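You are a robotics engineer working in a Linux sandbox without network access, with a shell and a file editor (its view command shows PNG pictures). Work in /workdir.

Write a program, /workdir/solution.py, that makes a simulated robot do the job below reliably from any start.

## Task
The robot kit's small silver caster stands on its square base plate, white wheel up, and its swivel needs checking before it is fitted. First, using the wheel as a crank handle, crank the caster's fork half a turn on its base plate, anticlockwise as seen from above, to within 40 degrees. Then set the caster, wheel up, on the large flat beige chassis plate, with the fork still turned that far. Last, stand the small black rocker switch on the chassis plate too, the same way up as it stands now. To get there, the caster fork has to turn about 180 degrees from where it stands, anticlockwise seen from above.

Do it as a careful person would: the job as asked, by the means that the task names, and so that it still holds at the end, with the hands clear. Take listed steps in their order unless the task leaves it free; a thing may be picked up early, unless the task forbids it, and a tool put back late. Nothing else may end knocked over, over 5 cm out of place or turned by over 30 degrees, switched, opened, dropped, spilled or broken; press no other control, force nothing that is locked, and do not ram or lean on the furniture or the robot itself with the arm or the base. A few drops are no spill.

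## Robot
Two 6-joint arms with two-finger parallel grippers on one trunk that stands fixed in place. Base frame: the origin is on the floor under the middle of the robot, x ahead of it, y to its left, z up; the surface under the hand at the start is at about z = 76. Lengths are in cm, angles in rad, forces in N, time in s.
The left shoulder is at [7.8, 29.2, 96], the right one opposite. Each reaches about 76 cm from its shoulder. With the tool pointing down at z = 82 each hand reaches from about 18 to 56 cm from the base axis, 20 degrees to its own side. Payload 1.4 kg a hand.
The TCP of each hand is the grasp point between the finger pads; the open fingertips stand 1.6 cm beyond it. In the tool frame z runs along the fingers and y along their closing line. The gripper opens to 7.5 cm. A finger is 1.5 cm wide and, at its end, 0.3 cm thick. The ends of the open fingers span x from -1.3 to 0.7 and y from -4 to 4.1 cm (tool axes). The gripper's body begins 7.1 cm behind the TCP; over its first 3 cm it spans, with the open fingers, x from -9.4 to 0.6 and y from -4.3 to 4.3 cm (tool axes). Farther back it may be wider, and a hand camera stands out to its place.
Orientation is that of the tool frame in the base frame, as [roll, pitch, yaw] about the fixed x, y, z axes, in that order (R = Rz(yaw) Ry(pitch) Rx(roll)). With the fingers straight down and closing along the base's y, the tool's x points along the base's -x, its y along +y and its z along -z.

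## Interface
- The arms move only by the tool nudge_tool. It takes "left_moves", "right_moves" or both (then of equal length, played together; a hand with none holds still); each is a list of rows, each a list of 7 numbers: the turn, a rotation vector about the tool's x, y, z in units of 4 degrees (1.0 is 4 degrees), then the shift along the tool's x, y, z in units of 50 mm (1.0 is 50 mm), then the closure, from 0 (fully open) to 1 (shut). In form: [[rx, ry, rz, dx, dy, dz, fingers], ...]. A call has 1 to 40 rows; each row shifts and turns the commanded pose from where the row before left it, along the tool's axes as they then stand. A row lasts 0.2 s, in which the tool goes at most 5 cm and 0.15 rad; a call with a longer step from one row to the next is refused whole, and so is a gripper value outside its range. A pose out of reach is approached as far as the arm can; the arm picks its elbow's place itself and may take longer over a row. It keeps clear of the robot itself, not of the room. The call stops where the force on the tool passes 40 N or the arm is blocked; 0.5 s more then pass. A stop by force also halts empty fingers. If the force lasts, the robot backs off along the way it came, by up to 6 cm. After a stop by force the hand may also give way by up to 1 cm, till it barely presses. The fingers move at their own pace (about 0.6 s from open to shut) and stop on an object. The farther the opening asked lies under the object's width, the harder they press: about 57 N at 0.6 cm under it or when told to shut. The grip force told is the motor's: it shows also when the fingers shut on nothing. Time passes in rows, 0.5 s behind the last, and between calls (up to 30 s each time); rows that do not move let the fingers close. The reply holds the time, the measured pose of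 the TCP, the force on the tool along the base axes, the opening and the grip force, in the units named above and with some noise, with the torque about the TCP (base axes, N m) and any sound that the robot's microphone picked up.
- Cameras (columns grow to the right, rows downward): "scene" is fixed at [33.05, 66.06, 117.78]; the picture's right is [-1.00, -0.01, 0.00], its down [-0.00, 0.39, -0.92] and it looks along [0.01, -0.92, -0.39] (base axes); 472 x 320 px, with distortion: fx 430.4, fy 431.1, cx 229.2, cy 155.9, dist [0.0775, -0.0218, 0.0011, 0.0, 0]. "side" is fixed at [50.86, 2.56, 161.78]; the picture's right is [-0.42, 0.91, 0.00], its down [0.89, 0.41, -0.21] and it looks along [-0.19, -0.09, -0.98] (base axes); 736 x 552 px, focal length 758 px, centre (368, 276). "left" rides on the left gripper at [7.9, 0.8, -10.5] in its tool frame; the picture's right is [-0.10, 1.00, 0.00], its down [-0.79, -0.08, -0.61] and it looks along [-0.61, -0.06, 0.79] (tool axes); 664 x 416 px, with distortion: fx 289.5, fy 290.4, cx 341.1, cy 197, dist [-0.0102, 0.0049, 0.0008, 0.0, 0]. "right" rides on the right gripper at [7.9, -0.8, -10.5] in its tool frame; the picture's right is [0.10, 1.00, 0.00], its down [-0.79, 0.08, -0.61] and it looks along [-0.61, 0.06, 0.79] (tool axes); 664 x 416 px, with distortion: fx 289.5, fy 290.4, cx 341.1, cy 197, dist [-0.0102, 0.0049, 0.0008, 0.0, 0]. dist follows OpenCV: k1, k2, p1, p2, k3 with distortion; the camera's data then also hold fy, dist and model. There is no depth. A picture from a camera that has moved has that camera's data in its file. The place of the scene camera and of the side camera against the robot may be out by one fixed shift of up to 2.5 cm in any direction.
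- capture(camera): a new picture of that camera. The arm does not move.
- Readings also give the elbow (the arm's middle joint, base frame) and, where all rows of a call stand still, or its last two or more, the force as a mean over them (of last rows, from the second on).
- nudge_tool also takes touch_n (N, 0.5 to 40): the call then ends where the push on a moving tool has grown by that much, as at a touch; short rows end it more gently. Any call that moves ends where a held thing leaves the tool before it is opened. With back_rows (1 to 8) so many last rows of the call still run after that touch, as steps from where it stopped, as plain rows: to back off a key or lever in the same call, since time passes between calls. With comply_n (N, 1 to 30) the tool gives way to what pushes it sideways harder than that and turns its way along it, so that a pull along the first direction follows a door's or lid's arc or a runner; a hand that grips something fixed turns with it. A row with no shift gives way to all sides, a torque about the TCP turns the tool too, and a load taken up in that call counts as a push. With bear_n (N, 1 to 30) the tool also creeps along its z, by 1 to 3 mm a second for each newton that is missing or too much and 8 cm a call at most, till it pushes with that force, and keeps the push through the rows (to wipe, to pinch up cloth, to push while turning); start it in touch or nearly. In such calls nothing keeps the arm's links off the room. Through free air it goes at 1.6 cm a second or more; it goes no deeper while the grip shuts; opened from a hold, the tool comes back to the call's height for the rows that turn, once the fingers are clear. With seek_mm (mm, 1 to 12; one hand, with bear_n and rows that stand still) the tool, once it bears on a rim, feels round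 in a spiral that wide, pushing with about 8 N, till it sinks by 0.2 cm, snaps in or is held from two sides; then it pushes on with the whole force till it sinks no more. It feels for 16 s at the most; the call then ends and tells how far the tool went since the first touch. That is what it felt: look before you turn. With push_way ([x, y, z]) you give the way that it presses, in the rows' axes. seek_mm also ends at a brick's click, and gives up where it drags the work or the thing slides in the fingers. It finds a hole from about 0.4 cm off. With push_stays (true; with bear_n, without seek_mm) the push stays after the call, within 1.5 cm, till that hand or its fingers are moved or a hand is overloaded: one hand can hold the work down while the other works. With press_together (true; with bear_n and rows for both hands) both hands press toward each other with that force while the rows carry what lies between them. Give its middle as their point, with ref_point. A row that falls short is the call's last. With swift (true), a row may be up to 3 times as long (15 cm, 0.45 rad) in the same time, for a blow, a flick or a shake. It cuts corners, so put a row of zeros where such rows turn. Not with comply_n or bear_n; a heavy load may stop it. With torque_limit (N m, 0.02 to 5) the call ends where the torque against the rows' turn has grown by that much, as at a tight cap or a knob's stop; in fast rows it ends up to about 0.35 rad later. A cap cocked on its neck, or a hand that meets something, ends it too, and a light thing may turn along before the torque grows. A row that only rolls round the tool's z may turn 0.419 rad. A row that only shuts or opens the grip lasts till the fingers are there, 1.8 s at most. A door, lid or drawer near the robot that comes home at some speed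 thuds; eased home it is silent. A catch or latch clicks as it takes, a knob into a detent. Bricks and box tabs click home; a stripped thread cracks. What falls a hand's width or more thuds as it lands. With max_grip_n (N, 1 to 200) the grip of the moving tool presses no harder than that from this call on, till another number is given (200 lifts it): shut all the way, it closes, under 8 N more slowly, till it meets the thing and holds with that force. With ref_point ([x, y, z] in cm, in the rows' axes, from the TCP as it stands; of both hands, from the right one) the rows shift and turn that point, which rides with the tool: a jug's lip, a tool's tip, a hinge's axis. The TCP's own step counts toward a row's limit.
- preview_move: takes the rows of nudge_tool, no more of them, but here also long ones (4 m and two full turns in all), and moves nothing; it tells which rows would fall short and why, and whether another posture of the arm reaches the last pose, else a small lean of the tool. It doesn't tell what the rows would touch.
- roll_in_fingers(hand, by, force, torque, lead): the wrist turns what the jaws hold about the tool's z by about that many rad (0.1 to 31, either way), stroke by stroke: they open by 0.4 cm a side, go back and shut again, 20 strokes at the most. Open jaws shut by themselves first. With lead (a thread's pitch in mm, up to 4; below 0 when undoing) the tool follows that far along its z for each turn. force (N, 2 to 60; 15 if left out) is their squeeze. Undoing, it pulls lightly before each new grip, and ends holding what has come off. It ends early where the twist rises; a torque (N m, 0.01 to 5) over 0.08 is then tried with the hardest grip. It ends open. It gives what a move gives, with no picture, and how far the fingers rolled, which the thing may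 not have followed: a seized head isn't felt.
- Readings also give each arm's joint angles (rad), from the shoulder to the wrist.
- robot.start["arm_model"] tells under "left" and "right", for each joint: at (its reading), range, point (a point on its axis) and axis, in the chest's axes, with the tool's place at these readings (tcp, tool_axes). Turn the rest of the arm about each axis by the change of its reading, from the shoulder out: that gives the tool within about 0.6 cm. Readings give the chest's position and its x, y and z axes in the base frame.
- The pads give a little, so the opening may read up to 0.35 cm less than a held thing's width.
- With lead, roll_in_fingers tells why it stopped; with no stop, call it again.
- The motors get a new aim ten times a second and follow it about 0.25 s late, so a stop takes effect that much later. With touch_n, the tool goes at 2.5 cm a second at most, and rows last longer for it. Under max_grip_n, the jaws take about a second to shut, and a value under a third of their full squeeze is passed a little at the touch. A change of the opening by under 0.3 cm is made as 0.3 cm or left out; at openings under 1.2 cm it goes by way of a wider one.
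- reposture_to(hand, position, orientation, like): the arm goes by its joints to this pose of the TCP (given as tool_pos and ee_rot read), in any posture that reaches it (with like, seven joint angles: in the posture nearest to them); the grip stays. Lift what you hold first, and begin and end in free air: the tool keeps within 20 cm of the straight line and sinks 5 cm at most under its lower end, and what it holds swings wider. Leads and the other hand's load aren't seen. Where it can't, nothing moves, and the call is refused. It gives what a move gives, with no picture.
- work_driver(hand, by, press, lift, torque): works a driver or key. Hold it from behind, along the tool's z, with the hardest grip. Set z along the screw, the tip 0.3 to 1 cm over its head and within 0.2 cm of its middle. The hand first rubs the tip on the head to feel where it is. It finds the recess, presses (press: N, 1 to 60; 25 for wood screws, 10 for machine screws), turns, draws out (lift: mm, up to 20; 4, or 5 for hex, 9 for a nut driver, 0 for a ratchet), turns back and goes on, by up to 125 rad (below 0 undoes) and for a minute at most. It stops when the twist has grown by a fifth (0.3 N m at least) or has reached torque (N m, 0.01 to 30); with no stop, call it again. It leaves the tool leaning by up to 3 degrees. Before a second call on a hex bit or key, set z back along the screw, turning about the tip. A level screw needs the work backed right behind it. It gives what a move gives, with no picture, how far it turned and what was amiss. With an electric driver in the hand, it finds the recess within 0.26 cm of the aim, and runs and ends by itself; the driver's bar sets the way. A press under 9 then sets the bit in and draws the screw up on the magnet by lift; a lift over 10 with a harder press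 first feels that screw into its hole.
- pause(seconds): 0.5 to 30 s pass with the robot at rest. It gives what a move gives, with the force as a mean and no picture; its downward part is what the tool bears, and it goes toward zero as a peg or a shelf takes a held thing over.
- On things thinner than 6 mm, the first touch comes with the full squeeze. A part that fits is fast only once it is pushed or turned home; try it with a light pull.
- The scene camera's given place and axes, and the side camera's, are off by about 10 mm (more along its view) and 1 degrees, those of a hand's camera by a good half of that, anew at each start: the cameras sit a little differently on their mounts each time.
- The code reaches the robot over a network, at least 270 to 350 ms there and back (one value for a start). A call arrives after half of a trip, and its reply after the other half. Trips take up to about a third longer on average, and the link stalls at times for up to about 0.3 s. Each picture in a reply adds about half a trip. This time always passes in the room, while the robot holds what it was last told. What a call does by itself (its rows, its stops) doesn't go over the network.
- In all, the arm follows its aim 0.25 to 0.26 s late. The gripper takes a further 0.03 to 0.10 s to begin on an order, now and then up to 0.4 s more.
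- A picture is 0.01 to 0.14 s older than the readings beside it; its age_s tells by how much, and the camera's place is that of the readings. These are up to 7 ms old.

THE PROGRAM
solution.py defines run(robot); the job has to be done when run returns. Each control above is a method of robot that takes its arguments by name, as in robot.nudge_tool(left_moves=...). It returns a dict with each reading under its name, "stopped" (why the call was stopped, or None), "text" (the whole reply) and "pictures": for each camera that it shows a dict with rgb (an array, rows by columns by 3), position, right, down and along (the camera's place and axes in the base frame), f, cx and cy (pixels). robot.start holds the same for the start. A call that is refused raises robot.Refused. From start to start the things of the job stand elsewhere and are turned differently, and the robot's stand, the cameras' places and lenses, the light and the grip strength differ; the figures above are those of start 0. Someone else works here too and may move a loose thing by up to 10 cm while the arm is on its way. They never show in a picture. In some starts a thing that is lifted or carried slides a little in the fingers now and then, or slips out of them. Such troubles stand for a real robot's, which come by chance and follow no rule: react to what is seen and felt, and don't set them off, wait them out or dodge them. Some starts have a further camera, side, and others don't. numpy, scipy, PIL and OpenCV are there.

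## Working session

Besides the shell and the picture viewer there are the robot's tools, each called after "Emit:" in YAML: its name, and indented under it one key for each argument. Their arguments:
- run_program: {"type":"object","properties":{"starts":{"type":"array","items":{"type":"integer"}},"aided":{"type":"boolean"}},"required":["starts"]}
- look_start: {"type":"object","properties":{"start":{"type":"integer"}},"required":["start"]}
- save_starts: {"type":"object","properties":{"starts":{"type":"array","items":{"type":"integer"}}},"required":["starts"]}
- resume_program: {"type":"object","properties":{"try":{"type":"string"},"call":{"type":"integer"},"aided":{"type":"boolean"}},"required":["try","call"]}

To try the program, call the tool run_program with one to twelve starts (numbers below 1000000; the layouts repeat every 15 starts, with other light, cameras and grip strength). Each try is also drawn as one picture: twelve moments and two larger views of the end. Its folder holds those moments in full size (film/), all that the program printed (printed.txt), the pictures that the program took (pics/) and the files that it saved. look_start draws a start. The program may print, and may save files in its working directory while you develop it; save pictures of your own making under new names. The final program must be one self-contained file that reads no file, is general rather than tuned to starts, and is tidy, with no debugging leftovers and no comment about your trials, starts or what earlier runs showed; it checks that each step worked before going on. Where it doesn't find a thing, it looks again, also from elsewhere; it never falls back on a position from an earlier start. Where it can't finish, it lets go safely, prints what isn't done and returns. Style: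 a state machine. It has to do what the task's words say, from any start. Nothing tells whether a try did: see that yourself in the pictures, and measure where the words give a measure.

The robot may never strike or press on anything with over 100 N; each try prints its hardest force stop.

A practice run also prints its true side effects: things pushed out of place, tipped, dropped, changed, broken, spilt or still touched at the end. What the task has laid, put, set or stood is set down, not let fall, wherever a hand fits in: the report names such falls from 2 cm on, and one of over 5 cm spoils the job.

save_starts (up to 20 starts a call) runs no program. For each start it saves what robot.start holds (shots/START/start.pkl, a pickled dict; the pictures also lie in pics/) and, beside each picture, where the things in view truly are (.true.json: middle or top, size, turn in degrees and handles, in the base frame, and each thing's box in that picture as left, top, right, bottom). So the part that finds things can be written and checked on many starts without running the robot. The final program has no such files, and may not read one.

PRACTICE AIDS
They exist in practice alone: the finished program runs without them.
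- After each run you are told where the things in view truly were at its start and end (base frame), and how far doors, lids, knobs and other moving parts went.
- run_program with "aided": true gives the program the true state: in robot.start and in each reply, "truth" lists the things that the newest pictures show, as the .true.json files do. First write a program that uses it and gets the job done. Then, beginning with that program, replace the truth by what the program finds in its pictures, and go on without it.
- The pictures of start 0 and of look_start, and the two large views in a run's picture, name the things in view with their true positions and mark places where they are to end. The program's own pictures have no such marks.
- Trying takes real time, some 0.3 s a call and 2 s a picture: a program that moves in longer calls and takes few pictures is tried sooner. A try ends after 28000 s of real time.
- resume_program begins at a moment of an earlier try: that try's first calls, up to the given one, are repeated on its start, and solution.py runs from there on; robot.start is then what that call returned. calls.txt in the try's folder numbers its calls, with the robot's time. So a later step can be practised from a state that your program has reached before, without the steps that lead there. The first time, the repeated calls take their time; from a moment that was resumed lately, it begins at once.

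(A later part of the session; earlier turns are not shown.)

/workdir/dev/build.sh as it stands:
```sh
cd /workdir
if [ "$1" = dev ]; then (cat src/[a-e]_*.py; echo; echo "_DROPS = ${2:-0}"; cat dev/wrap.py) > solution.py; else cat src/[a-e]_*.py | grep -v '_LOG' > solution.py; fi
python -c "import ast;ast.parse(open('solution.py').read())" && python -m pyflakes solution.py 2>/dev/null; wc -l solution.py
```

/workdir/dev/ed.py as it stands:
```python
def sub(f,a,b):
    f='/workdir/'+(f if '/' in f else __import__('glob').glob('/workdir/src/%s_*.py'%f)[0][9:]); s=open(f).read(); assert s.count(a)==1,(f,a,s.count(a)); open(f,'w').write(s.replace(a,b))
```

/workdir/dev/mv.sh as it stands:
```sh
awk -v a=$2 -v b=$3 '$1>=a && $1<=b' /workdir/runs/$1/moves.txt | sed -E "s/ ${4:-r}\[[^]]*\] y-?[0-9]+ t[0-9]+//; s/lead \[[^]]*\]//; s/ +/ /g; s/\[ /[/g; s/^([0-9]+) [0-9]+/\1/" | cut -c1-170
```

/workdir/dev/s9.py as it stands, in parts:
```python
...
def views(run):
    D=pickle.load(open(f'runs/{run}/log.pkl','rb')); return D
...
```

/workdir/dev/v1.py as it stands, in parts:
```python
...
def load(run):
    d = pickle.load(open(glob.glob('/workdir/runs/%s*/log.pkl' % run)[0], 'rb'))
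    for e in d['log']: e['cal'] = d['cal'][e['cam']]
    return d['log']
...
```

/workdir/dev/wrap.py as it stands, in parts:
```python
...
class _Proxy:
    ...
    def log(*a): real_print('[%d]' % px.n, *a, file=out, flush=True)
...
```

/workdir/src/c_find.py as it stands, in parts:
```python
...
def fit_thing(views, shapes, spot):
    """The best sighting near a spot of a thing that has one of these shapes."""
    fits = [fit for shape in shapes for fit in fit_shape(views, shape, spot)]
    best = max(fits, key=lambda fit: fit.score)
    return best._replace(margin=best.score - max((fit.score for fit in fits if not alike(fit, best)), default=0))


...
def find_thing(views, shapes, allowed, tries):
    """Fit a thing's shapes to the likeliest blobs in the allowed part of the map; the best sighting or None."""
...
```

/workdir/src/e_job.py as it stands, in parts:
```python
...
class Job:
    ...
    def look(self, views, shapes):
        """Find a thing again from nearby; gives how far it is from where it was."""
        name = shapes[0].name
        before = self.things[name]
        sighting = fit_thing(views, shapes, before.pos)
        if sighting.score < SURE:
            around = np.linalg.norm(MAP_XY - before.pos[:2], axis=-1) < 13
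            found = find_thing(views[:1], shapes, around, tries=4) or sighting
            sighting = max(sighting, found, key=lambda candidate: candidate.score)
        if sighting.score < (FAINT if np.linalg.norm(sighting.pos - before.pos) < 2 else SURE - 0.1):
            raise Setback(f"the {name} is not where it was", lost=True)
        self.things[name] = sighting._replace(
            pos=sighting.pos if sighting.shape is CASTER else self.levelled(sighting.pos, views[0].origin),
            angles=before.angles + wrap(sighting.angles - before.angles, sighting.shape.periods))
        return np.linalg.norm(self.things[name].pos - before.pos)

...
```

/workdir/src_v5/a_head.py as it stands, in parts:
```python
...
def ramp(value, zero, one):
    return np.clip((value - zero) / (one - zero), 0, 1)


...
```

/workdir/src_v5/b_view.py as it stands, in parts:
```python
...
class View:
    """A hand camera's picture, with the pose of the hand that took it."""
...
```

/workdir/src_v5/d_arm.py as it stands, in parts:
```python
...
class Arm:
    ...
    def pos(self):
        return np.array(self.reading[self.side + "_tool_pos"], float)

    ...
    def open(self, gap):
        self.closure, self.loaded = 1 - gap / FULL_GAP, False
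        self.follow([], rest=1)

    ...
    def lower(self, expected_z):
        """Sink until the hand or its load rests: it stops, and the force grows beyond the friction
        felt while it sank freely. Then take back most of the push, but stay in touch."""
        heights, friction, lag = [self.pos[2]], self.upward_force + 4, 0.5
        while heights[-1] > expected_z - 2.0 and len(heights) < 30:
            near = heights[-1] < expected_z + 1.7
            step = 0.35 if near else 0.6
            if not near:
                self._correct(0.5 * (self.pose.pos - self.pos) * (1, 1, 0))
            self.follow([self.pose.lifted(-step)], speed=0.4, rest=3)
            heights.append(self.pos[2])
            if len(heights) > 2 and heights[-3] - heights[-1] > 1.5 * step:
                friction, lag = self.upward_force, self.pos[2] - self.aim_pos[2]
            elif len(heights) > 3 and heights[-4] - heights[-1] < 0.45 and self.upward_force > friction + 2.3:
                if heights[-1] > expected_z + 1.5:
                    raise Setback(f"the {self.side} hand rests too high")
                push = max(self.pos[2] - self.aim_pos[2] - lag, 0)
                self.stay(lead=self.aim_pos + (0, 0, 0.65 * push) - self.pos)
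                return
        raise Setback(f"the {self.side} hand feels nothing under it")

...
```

```bash
cd /workdir && for r in 162 147; do n=$(grep -n "CARRY_CASTER" runs/030_start$r/log.txt | head -1 | sed 's/.*\[\([0-9]*\)\].*/\1/'); sh dev/mv.sh 030_start$r $((n+10)) $((n+45)) r | awk '{k=$NF; if (k!=p) print; p=k}' | cut -c1-170; echo; done
```

```text
181 r steer<grasp pos [43.74 -14.15 79.5 ] err [0.09 -0.03 -0.01] rot [-0.2 -0.2 -0. ] F [-4.1 -1.6 0.2] gap 4.14 c[42.9, -13.9, 76.1] y93 t0 f167 
183 r grip<grasp pos [44.28 -14.16 78.72] err [0.29 0.13 0.01] rot [-0.1 -0.4 0. ] F [-2.75 -1.21 0.77] gap 1.87 c[43.2, -13.6, 76.1] y90 t0 f169 
185 r steer<carry pos [44.13 -14.25 78.76] err [0.14 0.04 -0.62] rot [-0.1 -0.1 0. ] F [0.9 -0.3 -0.9] gap 1.87 c[43.0, -13.7, 76.1] y93 t0 f166 
206 r lower<lower pos [58.37 -6.17 79.24] err [-0.09 -0.05 0.01] rot [-0. 0. -0.2] F [1.43 0.73 0.56] gap 1.87 c[57.3, -6.4, 76.5] y139 t1 f165 
207 r lower<lower pos [58.67 -6.01 79.25] err [0.21 0.11 0.37] rot [0.4 -0.8 -0.1] F [-1.34 -0.79 1.6 ] gap 1.87 c[57.6, -6.3, 76.4] y147 t1 f158 
208 r lower<lower pos [58.74 -5.84 79.23] err [0.28 0.28 0.7 ] rot [0.5 -1. -0. ] F [-1.01 -0.47 2.05] gap 1.87 c[57.7, -6.2, 76.4] y149 t1 f155 
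209 r lower<lower pos [58.99 -5.86 79.18] err [0.53 0.26 1. ] rot [0.7 -1.4 -0.2] F [4.7 2.5 3.04] gap 1.87 c[57.9, -6.1, 76.4] y153 t1 f151 

200 r steer<grasp pos [46.61 -13.32 78.69] err [0.06 0.02 -0.05] rot [-0. 0.2 -0.1] F [-3.9 -1.9 1.3] gap 4.11 c[45.4, -13.3, 76.1] y106 t0 f176 
203 r steer<carry pos [46.82 -13.24 78.82] err [0.27 0.1 -0.59] rot [0.2 -0.3 -0.1] F [6.9 3.4 -2.9] gap 1.85 c[45.4, -13.1, 76.1] y103 t0 f177 
225 r lower<lower pos [58.41 -5.52 79.23] err [0.24 0.26 0.7 ] rot [0.5 -1. -0.3] F [-0.83 -0.26 2.03] gap 1.85 c[57.2, -6.0, 76.4] y136 t0 f174 
226 r lower<lower pos [58.62 -5.41 79.19] err [0.45 0.37 1.01] rot [0.7 -1.6 -0.3] F [4.07 2.22 3.46] gap 1.85 c[57.4, -5.9, 76.4] y141 t0 f169 
227 r lower<lower pos [58.71 -5.36 79.16] err [0.54 0.42 1.33] rot [0.9 -1.9 -0.3] F [1.67 1.07 4.38] gap 1.85 c[57.5, -5.8, 76.4] y142 t0 f168 
228 r lower<lower pos [58.82 -5.27 79.13] err [0.65 0.51 1.65] rot [1. -2.3 -0.3] F [1.67 0.44 4.43] gap 1.85 c[57.6, -5.8, 76.4] y145 t0 f165 
229 r lower<lower pos [59.05 -5.19 79.09] err [0.88 0.59 1.96] rot [1.3 -2.8 -0.3] F [3.05 1.6 5.38] gap 1.85 c[57.9, -5.7, 76.4] y149 t0 f161 
```

```bash
cd /workdir && cat > dev/s11.py <<'E'
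import glob,re,sys,numpy as np,pickle
out=[]
for f in sorted(glob.glob('runs/*/moves.txt')):
    if int(f.split('/')[1][:3])<15: continue
    L=open(f).read().split('\n'); LG=open(f.replace('moves.txt','log.txt')).read()
    exp={int(a):float(b) for a,b in re.findall(r'\[(\d+)\]    lowered .*?expected ([\d.]+)',LG)}
    i=0
    while i<len(L):
        if ' lower<' in L[i]:
            j=i
            while ' lower<' in L[j]: j+=1
            if 'stay<lower' in L[j] and 'open<let_go' in L[j+1] and int(L[j].split()[0]) in exp:
                rows=[]
                for l in L[i-1:j]:
                    m=re.search(r'pos \[(.*?)\].*F \[(.*?)\] gap ([\d.]+)',l); p=np.array(m.group(1).split(),float); gap=float(m.group(3))
                    k='c' if gap>1.7 else 'r'; t=re.search(k+r'\[(.*?)\] y',l[m.end():]); fk=re.search(r' f(-?\d+)',l[m.end():])
                    if t is None: break
                    rows.append([*p,float(m.group(2).split()[2]),float(t.group(1).split(',')[2]),int(fk.group(1)) if fk else 0])
                else: out.append((f.split('/')[1],int(L[j].split()[0]),k,exp[int(L[j].split()[0])],np.array(rows)))
            i=j
        i+=1
pickle.dump(out,open('dev/low.pkl','wb'))
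print(len(out))
def trial(rule):
    early=[];late=[];df=[];dr=[]
    for run,n,k,ez,R in out:
        h=[R[0,2]]; fr=R[0,3]+4; free=0; stop=len(R)-1; contact=np.argmax(R[:,4]<=R[-1,4]+0.01)
        for s in range(1,len(R)):
            step=0.35 if h[-1]<ez+1.7 else 0.6; h.append(R[s,2])
            if len(h)>2 and h[-3]-h[-1]>1.5*step: fr=R[s,3]; free+=1
            elif rule(h,R[s,3]-fr,free,ez): stop=s; break
        if R[stop,4]-R[-1,4]>0.15: early.append((run,n,round(R[stop,4]-R[-1,4],1)))
        late.append(stop-contact); dr.append(np.linalg.norm(R[stop,:2]-R[contact,:2]))
        if k=='c': df.append(abs(R[stop,5]-R[0,5]))
    print('early',early[:8],len(early),'late',np.bincount(np.clip(late,0,9)),'fork',np.percentile(df,[50,90,97,100]),'drag',np.percentile(dr,[50,90,97,100]).round(2))
trial(lambda h,F,free,ez: len(h)>3 and h[-4]-h[-1]<0.45 and F>2.3)
trial(lambda h,F,free,ez: len(h)>3 and h[-4]-h[-1]<0.45 and F>1.2)
trial(lambda h,F,free,ez: len(h)>3 and h[-4]-h[-1]<0.45 and (F>2.3 or free and h[-4]-h[-1]<0.2))
trial(lambda h,F,free,ez: len(h)>3 and h[-4]-h[-1]<0.45 and (F>2.3 or free and h[-3]-h[-1]<0.12))
trial(lambda h,F,free,ez: len(h)>3 and h[-4]-h[-1]<0.45 and (F>2.3 or free and h[-4]-h[-1]<0.25 and h[-1]<ez+0.6))
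trial(lambda h,F,free,ez: len(h)>3 and h[-4]-h[-1]<0.45 and (F>2.3 or free and h[-3]-h[-1]<0.12 and h[-1]<ez+0.6))
E
python dev/s11.py
```

```text
592
early [] 0 late [ 14  58 385 111  21   1   0   1   0   1] fork [ 2.5  11.3  16.98 19.  ] drag [0.03 0.39 0.62 1.1 ]
early [('015_start65', 221, np.float64(0.5)), ('019_start96', 240, np.float64(1.5)), ('020_start111', 250, np.float64(1.8)), ('020_start120', 142, np.float64(0.2)), ('023_start102', 536, np.float64(1.8)), ('023_start102', 821, np.float64(1.5)), ('023_start111', 448, np.float64(1.8)), ('023_start119', 59, np.float64(1.2))] 14 late [ 32  75 433  50   0   1   0   0   0   1] fork [ 2.    9.   11.49 19.  ] drag [0.03 0.27 0.43 0.85]
early [('019_start96', 240, np.float64(1.5)), ('027_start106', 115, np.float64(1.7)), ('027_start106', 478, np.float64(1.3))] 3 late [ 18  62 400 110   1   0   0   0   0   1] fork [ 2. 10. 13. 19.] drag [0.03 0.34 0.51 0.85]
early [('019_start96', 240, np.float64(1.6)), ('020_start111', 250, np.float64(1.8)), ('020_start120', 142, np.float64(0.2)), ('023_start102', 536, np.float64(1.8)), ('027_start106', 115, np.float64(1.7)), ('027_start106', 478, np.float64(1.3)), ('028_start119', 485, np.float64(1.7))] 7 late [ 26  64 453  47   1   0   0   0   0   1] fork [ 2.    9.3  11.49 19.  ] drag [0.03 0.27 0.43 0.85]
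early [('020_start120', 142, np.float64(0.2))] 1 late [ 15  63 407 104   2   0   0   0   0   1] fork [ 2.   10.   12.49 19.  ] drag [0.03 0.31 0.51 0.85]
early [('020_start120', 142, np.float64(0.2))] 1 late [ 20  64 457  48   2   0   0   0   0   1] fork [ 2.   9.3 12.  19. ] drag [0.03 0.27 0.44 0.85]
```

```bash
cd /workdir && python - <<'E'
exec(open('dev/ed.py').read())
sub('e','''            found = find_thing(views[:1], shapes, around, tries=4) or sighting
            sighting = max(sighting, found, key=lambda candidate: candidate.score)
''','''            found = find_thing(views[:1], shapes, around, tries=4)
            if found and found.score > sighting.score + 0.2 * ramp(np.linalg.norm(found.pos - before.pos), 2, 10):
                sighting = found
''')
sub('d','''        """Sink until the hand or its load rests: it stops, and the force grows beyond the friction
        felt while it sank freely. Then take back most of the push, but stay in touch."""''','''        """Sink until the hand or its load rests: it stops dead at the expected height, or with a force
        beyond the friction felt while it sank freely. Then take back most of the push, but stay in touch."""''')
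sub('d','''            heights.append(self.pos[2])
            if len(heights) > 2 and heights[-3] - heights[-1] > 1.5 * step:
                friction, lag = self.upward_force, self.pos[2] - self.aim_pos[2]
            elif len(heights) > 3 and heights[-4] - heights[-1] < 0.45 and self.upward_force > friction + 2.3:
''','''            heights.append(self.pos[2])
            sunk = heights[-3] - heights[-1] if len(heights) > 2 else step
            rests = self.upward_force > friction + 2.3 or (sunk < 0.12 and heights[-1] < expected_z + 0.5)
            if sunk > 1.5 * step:
                friction, lag = self.upward_force, self.pos[2] - self.aim_pos[2]
            elif rests and len(heights) > 3 and heights[-4] - heights[-1] < 0.45:
''')
E
python - <<'E'
import glob,re,numpy as np
# scores of looks that followed a true move of the caster
for f in sorted(glob.glob('/workdir/runs/*/log.txt')):
    if int(f.split('/')[3][:3])<17: continue
    prev=None
    for l in open(f):
        m=re.search(r'look \d+ . z([\d.]+) caster \[(.*?)\] \[.*?\] sc ([\d.]+).* c\[(.*?)\]',l)
        if 'lowered' in l or 'survey' in l: prev=None
        if m:
            p=np.array(m.group(2).split(),float); t=np.array(m.group(4).split(','),float)
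            if prev is not None and np.linalg.norm(p-prev)>3 : print('%s/%.0f/%s%s'%(f.split('start')[1][:-8],np.linalg.norm(p-prev),m.group(3),'' if np.linalg.norm((p-t)[:2])<2.5 else 'FALSE'),end='  ')
            prev=p
E
```

```text
78/4/1.21  102/12/0.95FALSE  102/12/1.04  97/10/0.98  99/6/1.23  113/8/1.19  116/9/0.98  117/12/0.92FALSE  117/12/1.02  121/9/1.07  122/10/1.20  126/9/1.10  126/9/0.96  127/3/1.12  131/5/0.89  132/12/1.05  139/8/0.87  140/6/0.97  141/7/1.12  142/3/0.85  147/5/0.98  147/12/0.94FALSE  147/12/1.07  162/12/0.89FALSE  162/12/1.00  162/12/0.92FALSE  162/12/1.00  192/12/0.93FALSE  192/12/0.97  
```

```bash
cd /workdir && sh dev/build.sh dev 0 && cat > dev/s12.py <<'E'
import sys,pickle,glob,re,numpy as np
sys.path.insert(0,'.'); import solution as S
for f in sorted(glob.glob('runs/*/log.txt')):
    if int(f.split('/')[1][:3])<17: continue
    L=[l for l in open(f) if re.search(r'look \d+ . z([\d.]+) caster',l)]
    for a,b in zip(L,L[1:]):
        m=re.search(r'look (\d+) . z([\d.]+) caster \[(.*?)\] \[.*?\] sc ([\d.]+).* c\[(.*?)\]',a)
        if not m: continue
        p=np.array(m.group(3).split(),float); t=np.array(m.group(5).split(','),float)
        if np.linalg.norm((p-t)[:2])>8 and p[0]>70:
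            D=pickle.load(open(f.replace('log.txt','log.pkl'),'rb')); o=[]
            for i in (int(m.group(1)),int(re.search(r'look (\d+)',b).group(1))):
                e=D['log'][i]; skew,mount=D['cal'][e['cam']]; pic,tcp,ax,gap=e['shot']; v=S.View(pic,tcp,skew@ax,gap,mount)
                for q in (p,t):
                    s=S.fit_thing([v],[S.CASTER],q); ray=v.origin-s.pos; o.append('%.2f(st %.2f)'%(s.score,ray[2]/np.linalg.norm(ray)))
            print(f.split('/')[1],'false,true | next false,true',o)
E
python dev/s12.py
```

```text
1383 solution.py
018_start102 false,true | next false,true ['0.95(st 0.38)', '0.91(st 0.49)', '0.57(st 0.65)', '1.04(st 0.68)']
020_start117 false,true | next false,true ['0.92(st 0.38)', '0.85(st 0.48)', '0.58(st 0.65)', '1.02(st 0.68)']
030_start147 false,true | next false,true ['0.94(st 0.38)', '0.92(st 0.49)', '0.56(st 0.65)', '1.05(st 0.68)']
030_start162 false,true | next false,true ['0.89(st 0.36)', '0.84(st 0.47)', '0.55(st 0.62)', '0.99(st 0.66)']
030_start162 false,true | next false,true ['0.91(st 0.38)', '0.88(st 0.48)', '0.56(st 0.62)', '1.01(st 0.66)']
030_start192 false,true | next false,true ['0.92(st 0.37)', '0.84(st 0.47)', '0.53(st 0.64)', '0.95(st 0.67)']
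```

```bash
cd /workdir && sh dev/build.sh dev 2
```

```text
1383 solution.py
```

Emit:
run_program:
  starts: [162,151,154,158,164,160]
  aided: true

```text
start 162: the program ran to its end; ended at 1009 s after 578 calls; force stops 1, the hardest at 40 N; side effects: none; picture: runs/031_start162/film.png
truly, at the start (base frame, cm): caster fork middle [65.9, 5.7, 76.7], turned to -0.0 degrees (shut 0.0, open 360.0); caster middle [66.0, 5.7, 76.1], turned 88.0 degrees; chassis plate middle [57.4, -8.5, 76.1], turned -86.0 degrees; rocker switch middle [44.0, -3.2, 76.7], turned -89.0 degrees; rocker middle [44.0, -3.2, 77.5], turned to 11.0 degrees (shut 11.0, open -11.0); caster wheel middle [64.6, 6.2, 78.0], turned to 0.0 degrees (shut 0.0, open 360.0); sprung contact middle [75.0, 16.2, 78.9], slid to 0.0 (shut 0.0, open 0.3); test key middle [75.6, 10.6, 78.3], slid to -0.0 (shut 0.0, open 0.3); wire offcut middle [73.8, -8.2, 77.5], turned -104.0 degrees; wire offcut middle [75.0, -8.5, 77.5], turned -92.0 degrees; steel parts dish middle [75.0, -8.5, 78.1], turned -90.0 degrees; battery clip middle [74.0, 31.2, 76.3], turned -95.0 degrees; pliers middle [56.8, -51.8, 76.8], turned -20.0 degrees; cell tester middle [77.5, 13.2, 77.6], turned -90.0 degrees
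truly, at the end (base frame, cm): caster fork middle [57.5, -6.6, 77.0], turned to 169.8 degrees (shut 0.0, open 360.0); caster middle [57.4, -6.6, 76.4], turned 143.0 degrees; chassis plate middle [57.7, -8.8, 76.1], turned -84.0 degrees; rocker switch middle [58.7, -14.5, 77.0], turned 102.0 degrees; pliers middle [56.8, -51.8, 76.8], turned -20.0 degrees; sponge middle [51.0, -66.0, 77.6]; rocker middle [58.7, -14.5, 77.8], turned to 11.0 degrees (shut 11.0, open -11.0)
truly, parts that move: caster fork turns from 0 (shut) to 360 (open) degrees: -0 at the start, -10.1 to 176.1 on the way, 169.8 at the end; rocker turns from 11 (shut) to -11 (open) degrees: 11 at the start, 11 to 11 on the way, 11 at the end; caster wheel turns from 0 (shut) to 360 (open) degrees: 0 at the start, 0 to 462.3 on the way, 360.7 at the end; sprung contact slides from 0 (shut) to 3 (open) mm: 0 at the start, 0 to 0 on the way, 0 at the end; test key slides from 0 (shut) to 3 (open) mm: -0 at the start, -0 to -0 on the way, -0 at the end; ribbon end turns from 0 (shut) to 75 (open) degrees: -0 at the start, -0 to -0 on the way, -0 at the end; ribbon end turns from 0 (shut) to 75 (open) degrees: -0 at the start, -0 to -0 on the way, -0 at the end; ribbon end turns from 0 (shut) to 75 (open) degrees: -0 at the start, -0 to -0 on the way, -0 at the end
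SURVEY MAKE_ROOM (l40) CRANK -4 (r0) CRANK 42 (r0) CRANK 105 (r0) CRANK 148 (r0) CASTER (r25) SWITCH (r20) DROP SB: dropped on purpose; RAISE_SWITCH (r15S) RAISE_SWITCH (r-37S) SWITCH (r20) DROP SB: dropped on purpose; ? RAISE_SWITCH (r20S) ? RAISE_SWITCH (r-37S) SB: the right arm stopped in row 1 (right hand): the force on the tool; RAISE_SWITCH (r-37S) SWITCH (r20) ? CHECK Done: the fork is turned by 172 degrees; both parts stand on the plate. cpu 85

start 151: the program ran to its end; ended at 547 s after 314 calls; force stops 0; side effects: none; picture: runs/031_start151/film.png
truly, at the start (base frame, cm): caster fork middle [50.7, 21.0, 76.7], turned to -0.0 degrees (shut 0.0, open 360.0); caster middle [50.6, 21.1, 76.1], turned -104.0 degrees; chassis plate middle [56.5, -19.6, 76.1], turned -78.0 degrees; rocker switch middle [46.8, 2.8, 76.7], turned -122.0 degrees; rocker middle [46.8, 2.8, 77.5], turned to 11.0 degrees (shut 11.0, open -11.0); caster wheel middle [51.9, 20.3, 78.0], turned to 0.0 degrees (shut 0.0, open 360.0)
truly, at the end (base frame, cm): caster fork middle [56.4, -17.6, 77.0], turned to 187.1 degrees (shut 0.0, open 360.0); caster middle [56.3, -17.5, 76.4], turned 47.0 degrees; chassis plate middle [56.5, -19.6, 76.1], turned -78.0 degrees; rocker switch middle [57.3, -25.5, 77.0], turned -92.0 degrees; pliers middle [56.8, -51.7, 76.8], turned -20.0 degrees; rocker middle [57.3, -25.5, 77.8], turned to 11.0 degrees (shut 11.0, open -11.0); caster wheel middle [57.3, -18.7, 78.3], turned to -248.6 degrees (shut 0.0, open 360.0); sponge middle [51.0, -66.0, 77.6]
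truly, parts that move: caster fork turns from 0 (shut) to 360 (open) degrees: -0 at the start, -0 to 187.6 on the way, 187.1 at the end; rocker turns from 11 (shut) to -11 (open) degrees: 11 at the start, 11 to 11 on the way, 11 at the end; caster wheel turns from 0 (shut) to 360 (open) degrees: 0 at the start, -248.6 to 300.2 on the way, -248.6 at the end; test key slides from 0 (shut) to 3 (open) mm: -0 at the start, -0 to -0 on the way, -0 at the end; ribbon end turns from 0 (shut) to 75 (open) degrees: -0 at the start, -0 to -0 on the way, -0 at the end; ribbon end turns from 0 (shut) to 75 (open) degrees: -0 at the start, -0 to -0 on the way, -0 at the end; ribbon span turns from 0 (shut) to 75 (open) degrees: -0.8 at the start, -0.8 to -0.8 on the way, -0.8 at the end; sprung contact slides from 0 (shut) to 3 (open) mm: 0 at the start, 0 to 0 on the way, 0 at the end
SURVEY CRANK 0 (l0) CRANK 61 (l5) CRANK 117 (l5) CASTER (l10) CASTER (r25) ? CRANK 103 (r15) CRANK 148 (r15) SWITCH (r20) DROP SB: dropped on purpose; CHECK Done: the fork is turned by 186 degrees; both parts stand on the plate. cpu 35

start 154: the program ran to its end; ended at 660 s after 409 calls; force stops 0; side effects: none; picture: runs/031_start154/film.png
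truly, at the start (base frame, cm): caster fork middle [42.2, 5.9, 76.7], turned to -0.0 degrees (shut 0.0, open 360.0); caster middle [42.3, 6.0, 76.1], turned 171.0 degrees; chassis plate middle [44.6, -20.4, 76.1], turned 105.0 degrees; rocker switch middle [48.1, 0.5, 76.7], turned 136.0 degrees; caster wheel middle [41.6, 4.6, 78.0], turned to 0.0 degrees (shut 0.0, open 360.0); rocker middle [48.1, 0.5, 77.5], turned to 11.0 degrees (shut 11.0, open -11.0); sprung contact middle [65.0, 11.2, 78.9], slid to 0.0 (shut 0.0, open 0.3); battery clip middle [64.0, 26.2, 76.3], turned -95.0 degrees; battery lead middle [63.6, 29.8, 76.2]; test key middle [65.6, 5.6, 78.3], slid to -0.0 (shut 0.0, open 0.3); ribbon end middle [67.7, 22.2, 76.3], turned to -0.0 degrees (shut 0.0, open 75.0); ribbon end middle [67.8, 23.7, 76.3], turned to -0.0 degrees (shut 0.0, open 75.0); cell tester middle [67.5, 8.2, 77.6], turned -90.0 degrees; barrel plug middle [66.4, 32.5, 76.4], turned -89.0 degrees; ribbon span middle [70.6, 22.8, 76.4], turned to -0.8 degrees (shut 0.0, open 75.0); ribbon span middle [70.6, 24.1, 76.4], turned to -0.7 degrees (shut 0.0, open 75.0)
truly, at the end (base frame, cm): caster fork middle [46.0, -22.1, 77.0], turned to 185.8 degrees (shut 0.0, open 360.0); caster middle [46.0, -22.2, 76.4], turned 160.0 degrees; chassis plate middle [44.7, -20.8, 76.1], turned 105.0 degrees; rocker switch middle [43.6, -15.2, 77.0], turned 158.0 degrees; pliers middle [46.8, -56.8, 76.8], turned -20.0 degrees; caster wheel middle [46.7, -20.9, 78.4], turned to -76.1 degrees (shut 0.0, open 360.0); rocker middle [43.6, -15.2, 77.8], turned to 11.0 degrees (shut 11.0, open -11.0); sponge middle [41.0, -71.0, 77.6]; battery lead middle [63.6, 29.8, 76.2]; solder reel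 middle [67.2, -42.6, 77.3], turned -90.0 degrees; battery clip middle [64.0, 26.2, 76.3], turned -95.0 degrees; soldering tile middle [66.5, -31.5, 76.3], turned -88.0 degrees; barrel plug middle [66.4, 32.5, 76.4], turned -89.0 degrees; servo plug middle [68.8, 30.8, 76.1], turned -80.0 degrees; kitchen scale tare button middle [50.4, -75.5, 77.9], slid to -0.0 (shut 0.0, open 0.2); ribbon end middle [67.8, 23.7, 76.3], turned to -0.0 degrees (shut 0.0, open 75.0)
truly, parts that move: caster fork turns from 0 (shut) to 360 (open) degrees: -0 at the start, -0 to 187.6 on the way, 185.8 at the end; caster wheel turns from 0 (shut) to 360 (open) degrees: 0 at the start, -121.7 to 136.9 on the way, -76.1 at the end; rocker turns from 11 (shut) to -11 (open) degrees: 11 at the start, 11 to 11 on the way, 11 at the end; sprung contact slides from 0 (shut) to 3 (open) mm: 0 at the start, 0 to 0 on the way, 0 at the end; test key slides from 0 (shut) to 3 (open) mm: -0 at the start, -0 to -0 on the way, -0 at the end; ribbon end turns from 0 (shut) to 75 (open) degrees: -0 at the start, -0 to -0 on the way, -0 at the end; ribbon end turns from 0 (shut) to 75 (open) degrees: -0 at the start, -0 to -0 on the way, -0 at the end; ribbon span turns from 0 (shut) to 75 (open) degrees: -0.8 at the start, -0.8 to -0.8 on the way, -0.8 at the end
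SURVEY CRANK 0 (l5) CRANK 63 (l0) CRANK 118 (l5) CASTER (r20) SWITCH (r15) DROP SB: dropped on purpose; RAISE_SWITCH (r-37E) SWITCH (r0) DROP SB: dropped on purpose; RAISE_SWITCH (r0E) RAISE_SWITCH (r-37E) SWITCH (r0) CHECK Done: the fork is turned by 188 degrees; both parts stand on the plate. cpu 39

start 158: the program ran to its end; ended at 362 s after 203 calls; force stops 0; side effects: none; picture: runs/031_start158/film.png
truly, at the start (base frame, cm): caster fork middle [38.1, 10.3, 76.7], turned to -0.0 degrees (shut 0.0, open 360.0); caster middle [38.2, 10.2, 76.1], turned 39.0 degrees; chassis plate middle [41.9, -13.6, 76.1], turned -120.0 degrees; rocker switch middle [51.6, 1.2, 76.7], turned 110.0 degrees; caster wheel middle [37.6, 11.6, 78.0], turned to 0.0 degrees (shut 0.0, open 360.0); rocker middle [51.6, 1.2, 77.5], turned to 11.0 degrees (shut 11.0, open -11.0); sprung contact middle [65.0, 16.2, 78.9], slid to 0.0 (shut 0.0, open 0.3); test key middle [65.6, 10.6, 78.3], slid to -0.0 (shut 0.0, open 0.3); steel parts dish middle [65.0, -8.5, 78.1], turned -90.0 degrees; cell tester middle [67.5, 13.2, 77.6], turned -90.0 degrees; battery clip middle [64.0, 31.2, 76.3], turned -95.0 degrees; cross screwdriver middle [70.0, 4.5, 77.5], turned -4.0 degrees; battery lead middle [63.6, 34.8, 76.2]; ribbon end middle [67.7, 27.2, 76.3], turned to -0.0 degrees (shut 0.0, open 75.0); soldering tile middle [66.5, -26.5, 76.3], turned -88.0 degrees; ribbon end middle [67.8, 28.7, 76.3], turned to -0.0 degrees (shut 0.0, open 75.0)
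truly, at the end (base frame, cm): caster fork middle [43.5, -12.1, 77.0], turned to 181.1 degrees (shut 0.0, open 360.0); caster middle [43.4, -11.9, 76.4], turned 29.0 degrees; chassis plate middle [41.9, -13.6, 76.1], turned -120.0 degrees; rocker switch middle [38.8, -18.7, 77.0], turned 111.0 degrees; pliers middle [46.8, -51.8, 76.8], turned -20.0 degrees; rocker middle [38.8, -18.7, 77.8], turned to 11.0 degrees (shut 11.0, open -11.0); sponge middle [41.0, -66.0, 77.6]; caster wheel middle [43.8, -13.4, 78.3], turned to 123.6 degrees (shut 0.0, open 360.0); battery lead middle [63.6, 34.8, 76.2]; battery clip middle [64.0, 31.2, 76.3], turned -95.0 degrees; 9 volt battery middle [65.7, 42.3, 76.8], turned -90.0 degrees; AA battery middle [65.3, 46.2, 76.7], turned 0.0 degrees; AA battery middle [65.3, 47.6, 76.7], turned 0.0 degrees; AA battery middle [65.3, 49.1, 76.7], turned 0.0 degrees; solder reel middle [67.2, -37.6, 77.3], turned -90.0 degrees; barrel plug middle [66.4, 37.5, 76.4], turned -89.0 degrees
truly, parts that move: caster fork turns from 0 (shut) to 360 (open) degrees: -0 at the start, -0 to 181.1 on the way, 181.1 at the end; caster wheel turns from 0 (shut) to 360 (open) degrees: 0 at the start, 0 to 224.1 on the way, 123.6 at the end; rocker turns from 11 (shut) to -11 (open) degrees: 11 at the start, 11 to 11 on the way, 11 at the end; sprung contact slides from 0 (shut) to 3 (open) mm: 0 at the start, 0 to 0 on the way, 0 at the end; test key slides from 0 (shut) to 3 (open) mm: -0 at the start, -0 to -0 on the way, -0 at the end; ribbon end turns from 0 (shut) to 75 (open) degrees: -0 at the start, -0 to -0 on the way, -0 at the end; ribbon end turns from 0 (shut) to 75 (open) degrees: -0 at the start, -0 to -0 on the way, -0 at the end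; ribbon span turns from 0 (shut) to 75 (open) degrees: -0.8 at the start, -0.8 to -0.8 on the way, -0.8 at the end
SURVEY CRANK 0 (l0) CRANK 53 (l0) CRANK 119 (l0) CASTER (r15) SWITCH (r20) DROP SB: dropped on purpose; ? CHECK Done: the fork is turned by 180 degrees; both parts stand on the plate. cpu 29

start 164: the program ran to its end; ended at 768 s after 445 calls; force stops 0; side effects: none; picture: runs/031_start164/film.png
truly, at the start (base frame, cm): caster fork middle [50.5, 17.7, 76.7], turned to -0.0 degrees (shut 0.0, open 360.0); caster middle [50.5, 17.9, 76.1], turned -171.0 degrees; chassis plate middle [53.7, -14.2, 76.1], turned -24.0 degrees; rocker switch middle [51.4, 4.3, 76.7], turned -173.0 degrees; caster wheel middle [50.3, 16.4, 78.0], turned to 0.0 degrees (shut 0.0, open 360.0); rocker middle [51.4, 4.3, 77.5], turned to 11.0 degrees (shut 11.0, open -11.0); wire offcut middle [73.8, -3.2, 77.5], turned -104.0 degrees; pliers middle [56.8, -46.8, 76.8], turned -20.0 degrees; wire offcut middle [75.0, -3.5, 77.5], turned -92.0 degrees; steel parts dish middle [75.0, -3.5, 78.1], turned -90.0 degrees; soldering tile middle [76.5, -21.5, 76.3], turned -88.0 degrees
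truly, at the end (base frame, cm): caster fork middle [51.2, -13.7, 77.0], turned to 170.6 degrees (shut 0.0, open 360.0); caster middle [51.1, -13.6, 76.4], turned 86.0 degrees; chassis plate middle [54.2, -14.4, 76.1], turned -23.0 degrees; rocker switch middle [59.2, -16.5, 77.0], turned -90.0 degrees; pliers middle [56.8, -46.8, 76.8], turned -20.0 degrees; sponge middle [51.0, -61.0, 77.6]; caster wheel middle [52.4, -14.4, 78.4], turned to 299.1 degrees (shut 0.0, open 360.0); rocker middle [59.2, -16.6, 77.8], turned to 11.0 degrees (shut 11.0, open -11.0); kitchen scale tare button middle [60.4, -65.5, 77.9], slid to -0.0 (shut 0.0, open 0.2)
truly, parts that move: caster fork turns from 0 (shut) to 360 (open) degrees: -0 at the start, -12 to 175.9 on the way, 170.6 at the end; caster wheel turns from 0 (shut) to 360 (open) degrees: 0 at the start, 0 to 617.7 on the way, 299.1 at the end; rocker turns from 11 (shut) to -11 (open) degrees: 11 at the start, 11 to 11 on the way, 11 at the end; sprung contact slides from 0 (shut) to 3 (open) mm: 0 at the start, 0 to 0 on the way, 0 at the end; test key slides from 0 (shut) to 3 (open) mm: -0 at the start, -0 to -0 on the way, -0 at the end; ribbon end turns from 0 (shut) to 75 (open) degrees: -0 at the start, -0 to -0 on the way, -0 at the end; ribbon end turns from 0 (shut) to 75 (open) degrees: -0 at the start, -0 to -0 on the way, -0 at the end; ribbon end turns from 0 (shut) to 75 (open) degrees: -0 at the start, -0 to -0 on the way, -0 at the end
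SURVEY CRANK 0 (l5) CRANK 56 (l0) SB: the left fingers closed to 2.00 cm instead of 2.4 cm; ? CRANK -9 (l5) CRANK 52 (l5) CRANK 103 (l5) CRANK 134 (l5) CASTER (l35) SWITCH (r30) DROP SB: dropped on purpose; ? ? RAISE_SWITCH (r-37S) SB: the switch needs another grip; ? RAISE_SWITCH (r20S) RAISE_SWITCH (r-37S) SWITCH (r20) DROP SB: dropped on purpose; CHECK ? Done: the fork is turned by 174 degrees; both parts stand on the plate. cpu 62

start 160: the program ran to its end; ended at 692 s after 412 calls; force stops 0; side effects: none; picture: runs/031_start160/film.png
truly, at the start (base frame, cm): caster fork middle [45.9, 21.7, 76.7], turned to -0.0 degrees (shut 0.0, open 360.0); caster middle [45.8, 21.8, 76.1], turned -121.0 degrees; chassis plate middle [42.1, -14.6, 76.1], turned 108.0 degrees; rocker switch middle [40.0, 6.9, 76.7], turned 32.0 degrees; rocker middle [40.0, 6.9, 77.5], turned to 11.0 degrees (shut 11.0, open -11.0); wire offcut middle [63.8, -8.2, 77.5], turned -104.0 degrees; wire offcut middle [65.0, -8.5, 77.5], turned -92.0 degrees; steel parts dish middle [65.0, -8.5, 78.1], turned -90.0 degrees; caster wheel middle [46.8, 20.7, 78.0], turned to 0.0 degrees (shut 0.0, open 360.0); soldering tile middle [66.5, -26.5, 76.3], turned -88.0 degrees; test key middle [65.6, 10.6, 78.3], slid to -0.0 (shut 0.0, open 0.3); cross screwdriver middle [70.0, 4.5, 77.5], turned -4.0 degrees; sprung contact middle [65.0, 16.2, 78.9], slid to 0.0 (shut 0.0, open 0.3)
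truly, at the end (base frame, cm): caster fork middle [43.3, -17.7, 77.0], turned to 194.3 degrees (shut 0.0, open 360.0); caster middle [43.4, -17.8, 76.4], turned -137.0 degrees; chassis plate middle [42.0, -14.6, 76.1], turned 108.0 degrees; rocker switch middle [40.6, -9.3, 77.0], turned 17.0 degrees; pliers middle [46.8, -51.7, 76.8], turned -20.0 degrees; caster wheel middle [42.4, -16.7, 78.4], turned to 343.6 degrees (shut 0.0, open 360.0); sponge middle [41.0, -66.0, 77.6]; rocker middle [40.6, -9.3, 77.8], turned to 11.0 degrees (shut 11.0, open -11.0); battery lead middle [63.6, 34.8, 76.2]; battery clip middle [64.0, 31.2, 76.3], turned -95.0 degrees; solder reel middle [67.2, -37.6, 77.3], turned -90.0 degrees; kitchen scale tare button middle [50.4, -70.5, 77.9], slid to -0.0 (shut 0.0, open 0.2); barrel plug middle [66.4, 37.5, 76.4], turned -89.0 degrees; kitchen scale middle [59.0, -65.0, 76.9], turned -90.0 degrees; soldering tile middle [66.5, -26.5, 76.3], turned -88.0 degrees; servo plug middle [68.8, 35.8, 76.1], turned -80.0 degrees
truly, parts that move: caster fork turns from 0 (shut) to 360 (open) degrees: -0 at the start, -26.2 to 197.8 on the way, 194.3 at the end; rocker turns from 11 (shut) to -11 (open) degrees: 11 at the start, 11 to 11 on the way, 11 at the end; caster wheel turns from 0 (shut) to 360 (open) degrees: 0 at the start, 0 to 343.6 on the way, 343.6 at the end; test key slides from 0 (shut) to 3 (open) mm: -0 at the start, -0 to -0 on the way, -0 at the end; sprung contact slides from 0 (shut) to 3 (open) mm: 0 at the start, 0 to 0 on the way, 0 at the end; ribbon end turns from 0 (shut) to 75 (open) degrees: -0 at the start, -0 to -0 on the way, -0 at the end; ribbon end turns from 0 (shut) to 75 (open) degrees: -0 at the start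, -0 to -0 on the way, -0 at the end; ribbon end turns from 0 (shut) to 75 (open) degrees: -0 at the start, -0 to -0 on the way, -0 at the end
SURVEY CRANK 0 (l0) SB: the caster is not where it was; SURVEY CRANK -24 (l10) CRANK 26 (l15) MAKE_ROOM (l20) CRANK 51 (l0) CRANK 117 (l0) CASTER (l25) SB: the left arm has lost what it held; CASTER (l25) SB: the place for the caster is out of reach; SURVEY CASTER (l25) SWITCH (r10) DROP SB: dropped on purpose; CHECK Done: the fork is turned by 193 degrees; both parts stand on the plate. cpu 50
```

```bash
cd /workdir; cat dev/build.sh; wc -l src/*.py; ls runs | tail -20
```

```text
cd /workdir
if [ "$1" = dev ]; then (cat src/[a-e]_*.py; echo; echo "_DROPS = ${2:-0}"; cat dev/wrap.py) > solution.py; else cat src/[a-e]_*.py | grep -v '_LOG' > solution.py; fi
python -c "import ast;ast.parse(open('solution.py').read())" && python -m pyflakes solution.py 2>/dev/null; wc -l solution.py
   49 src/a_head.py
  155 src/b_view.py
  280 src/c_find.py
  251 src/d_arm.py
  577 src/e_job.py
 1312 total
029_start139
029_start140
029_start141
029_start142
029_start143
029_start144
029_start147
029_start149
030_start147
030_start153
030_start162
030_start177
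030_start192
030_start207
031_start151
031_start154
031_start158
031_start160
031_start162
031_start164
```

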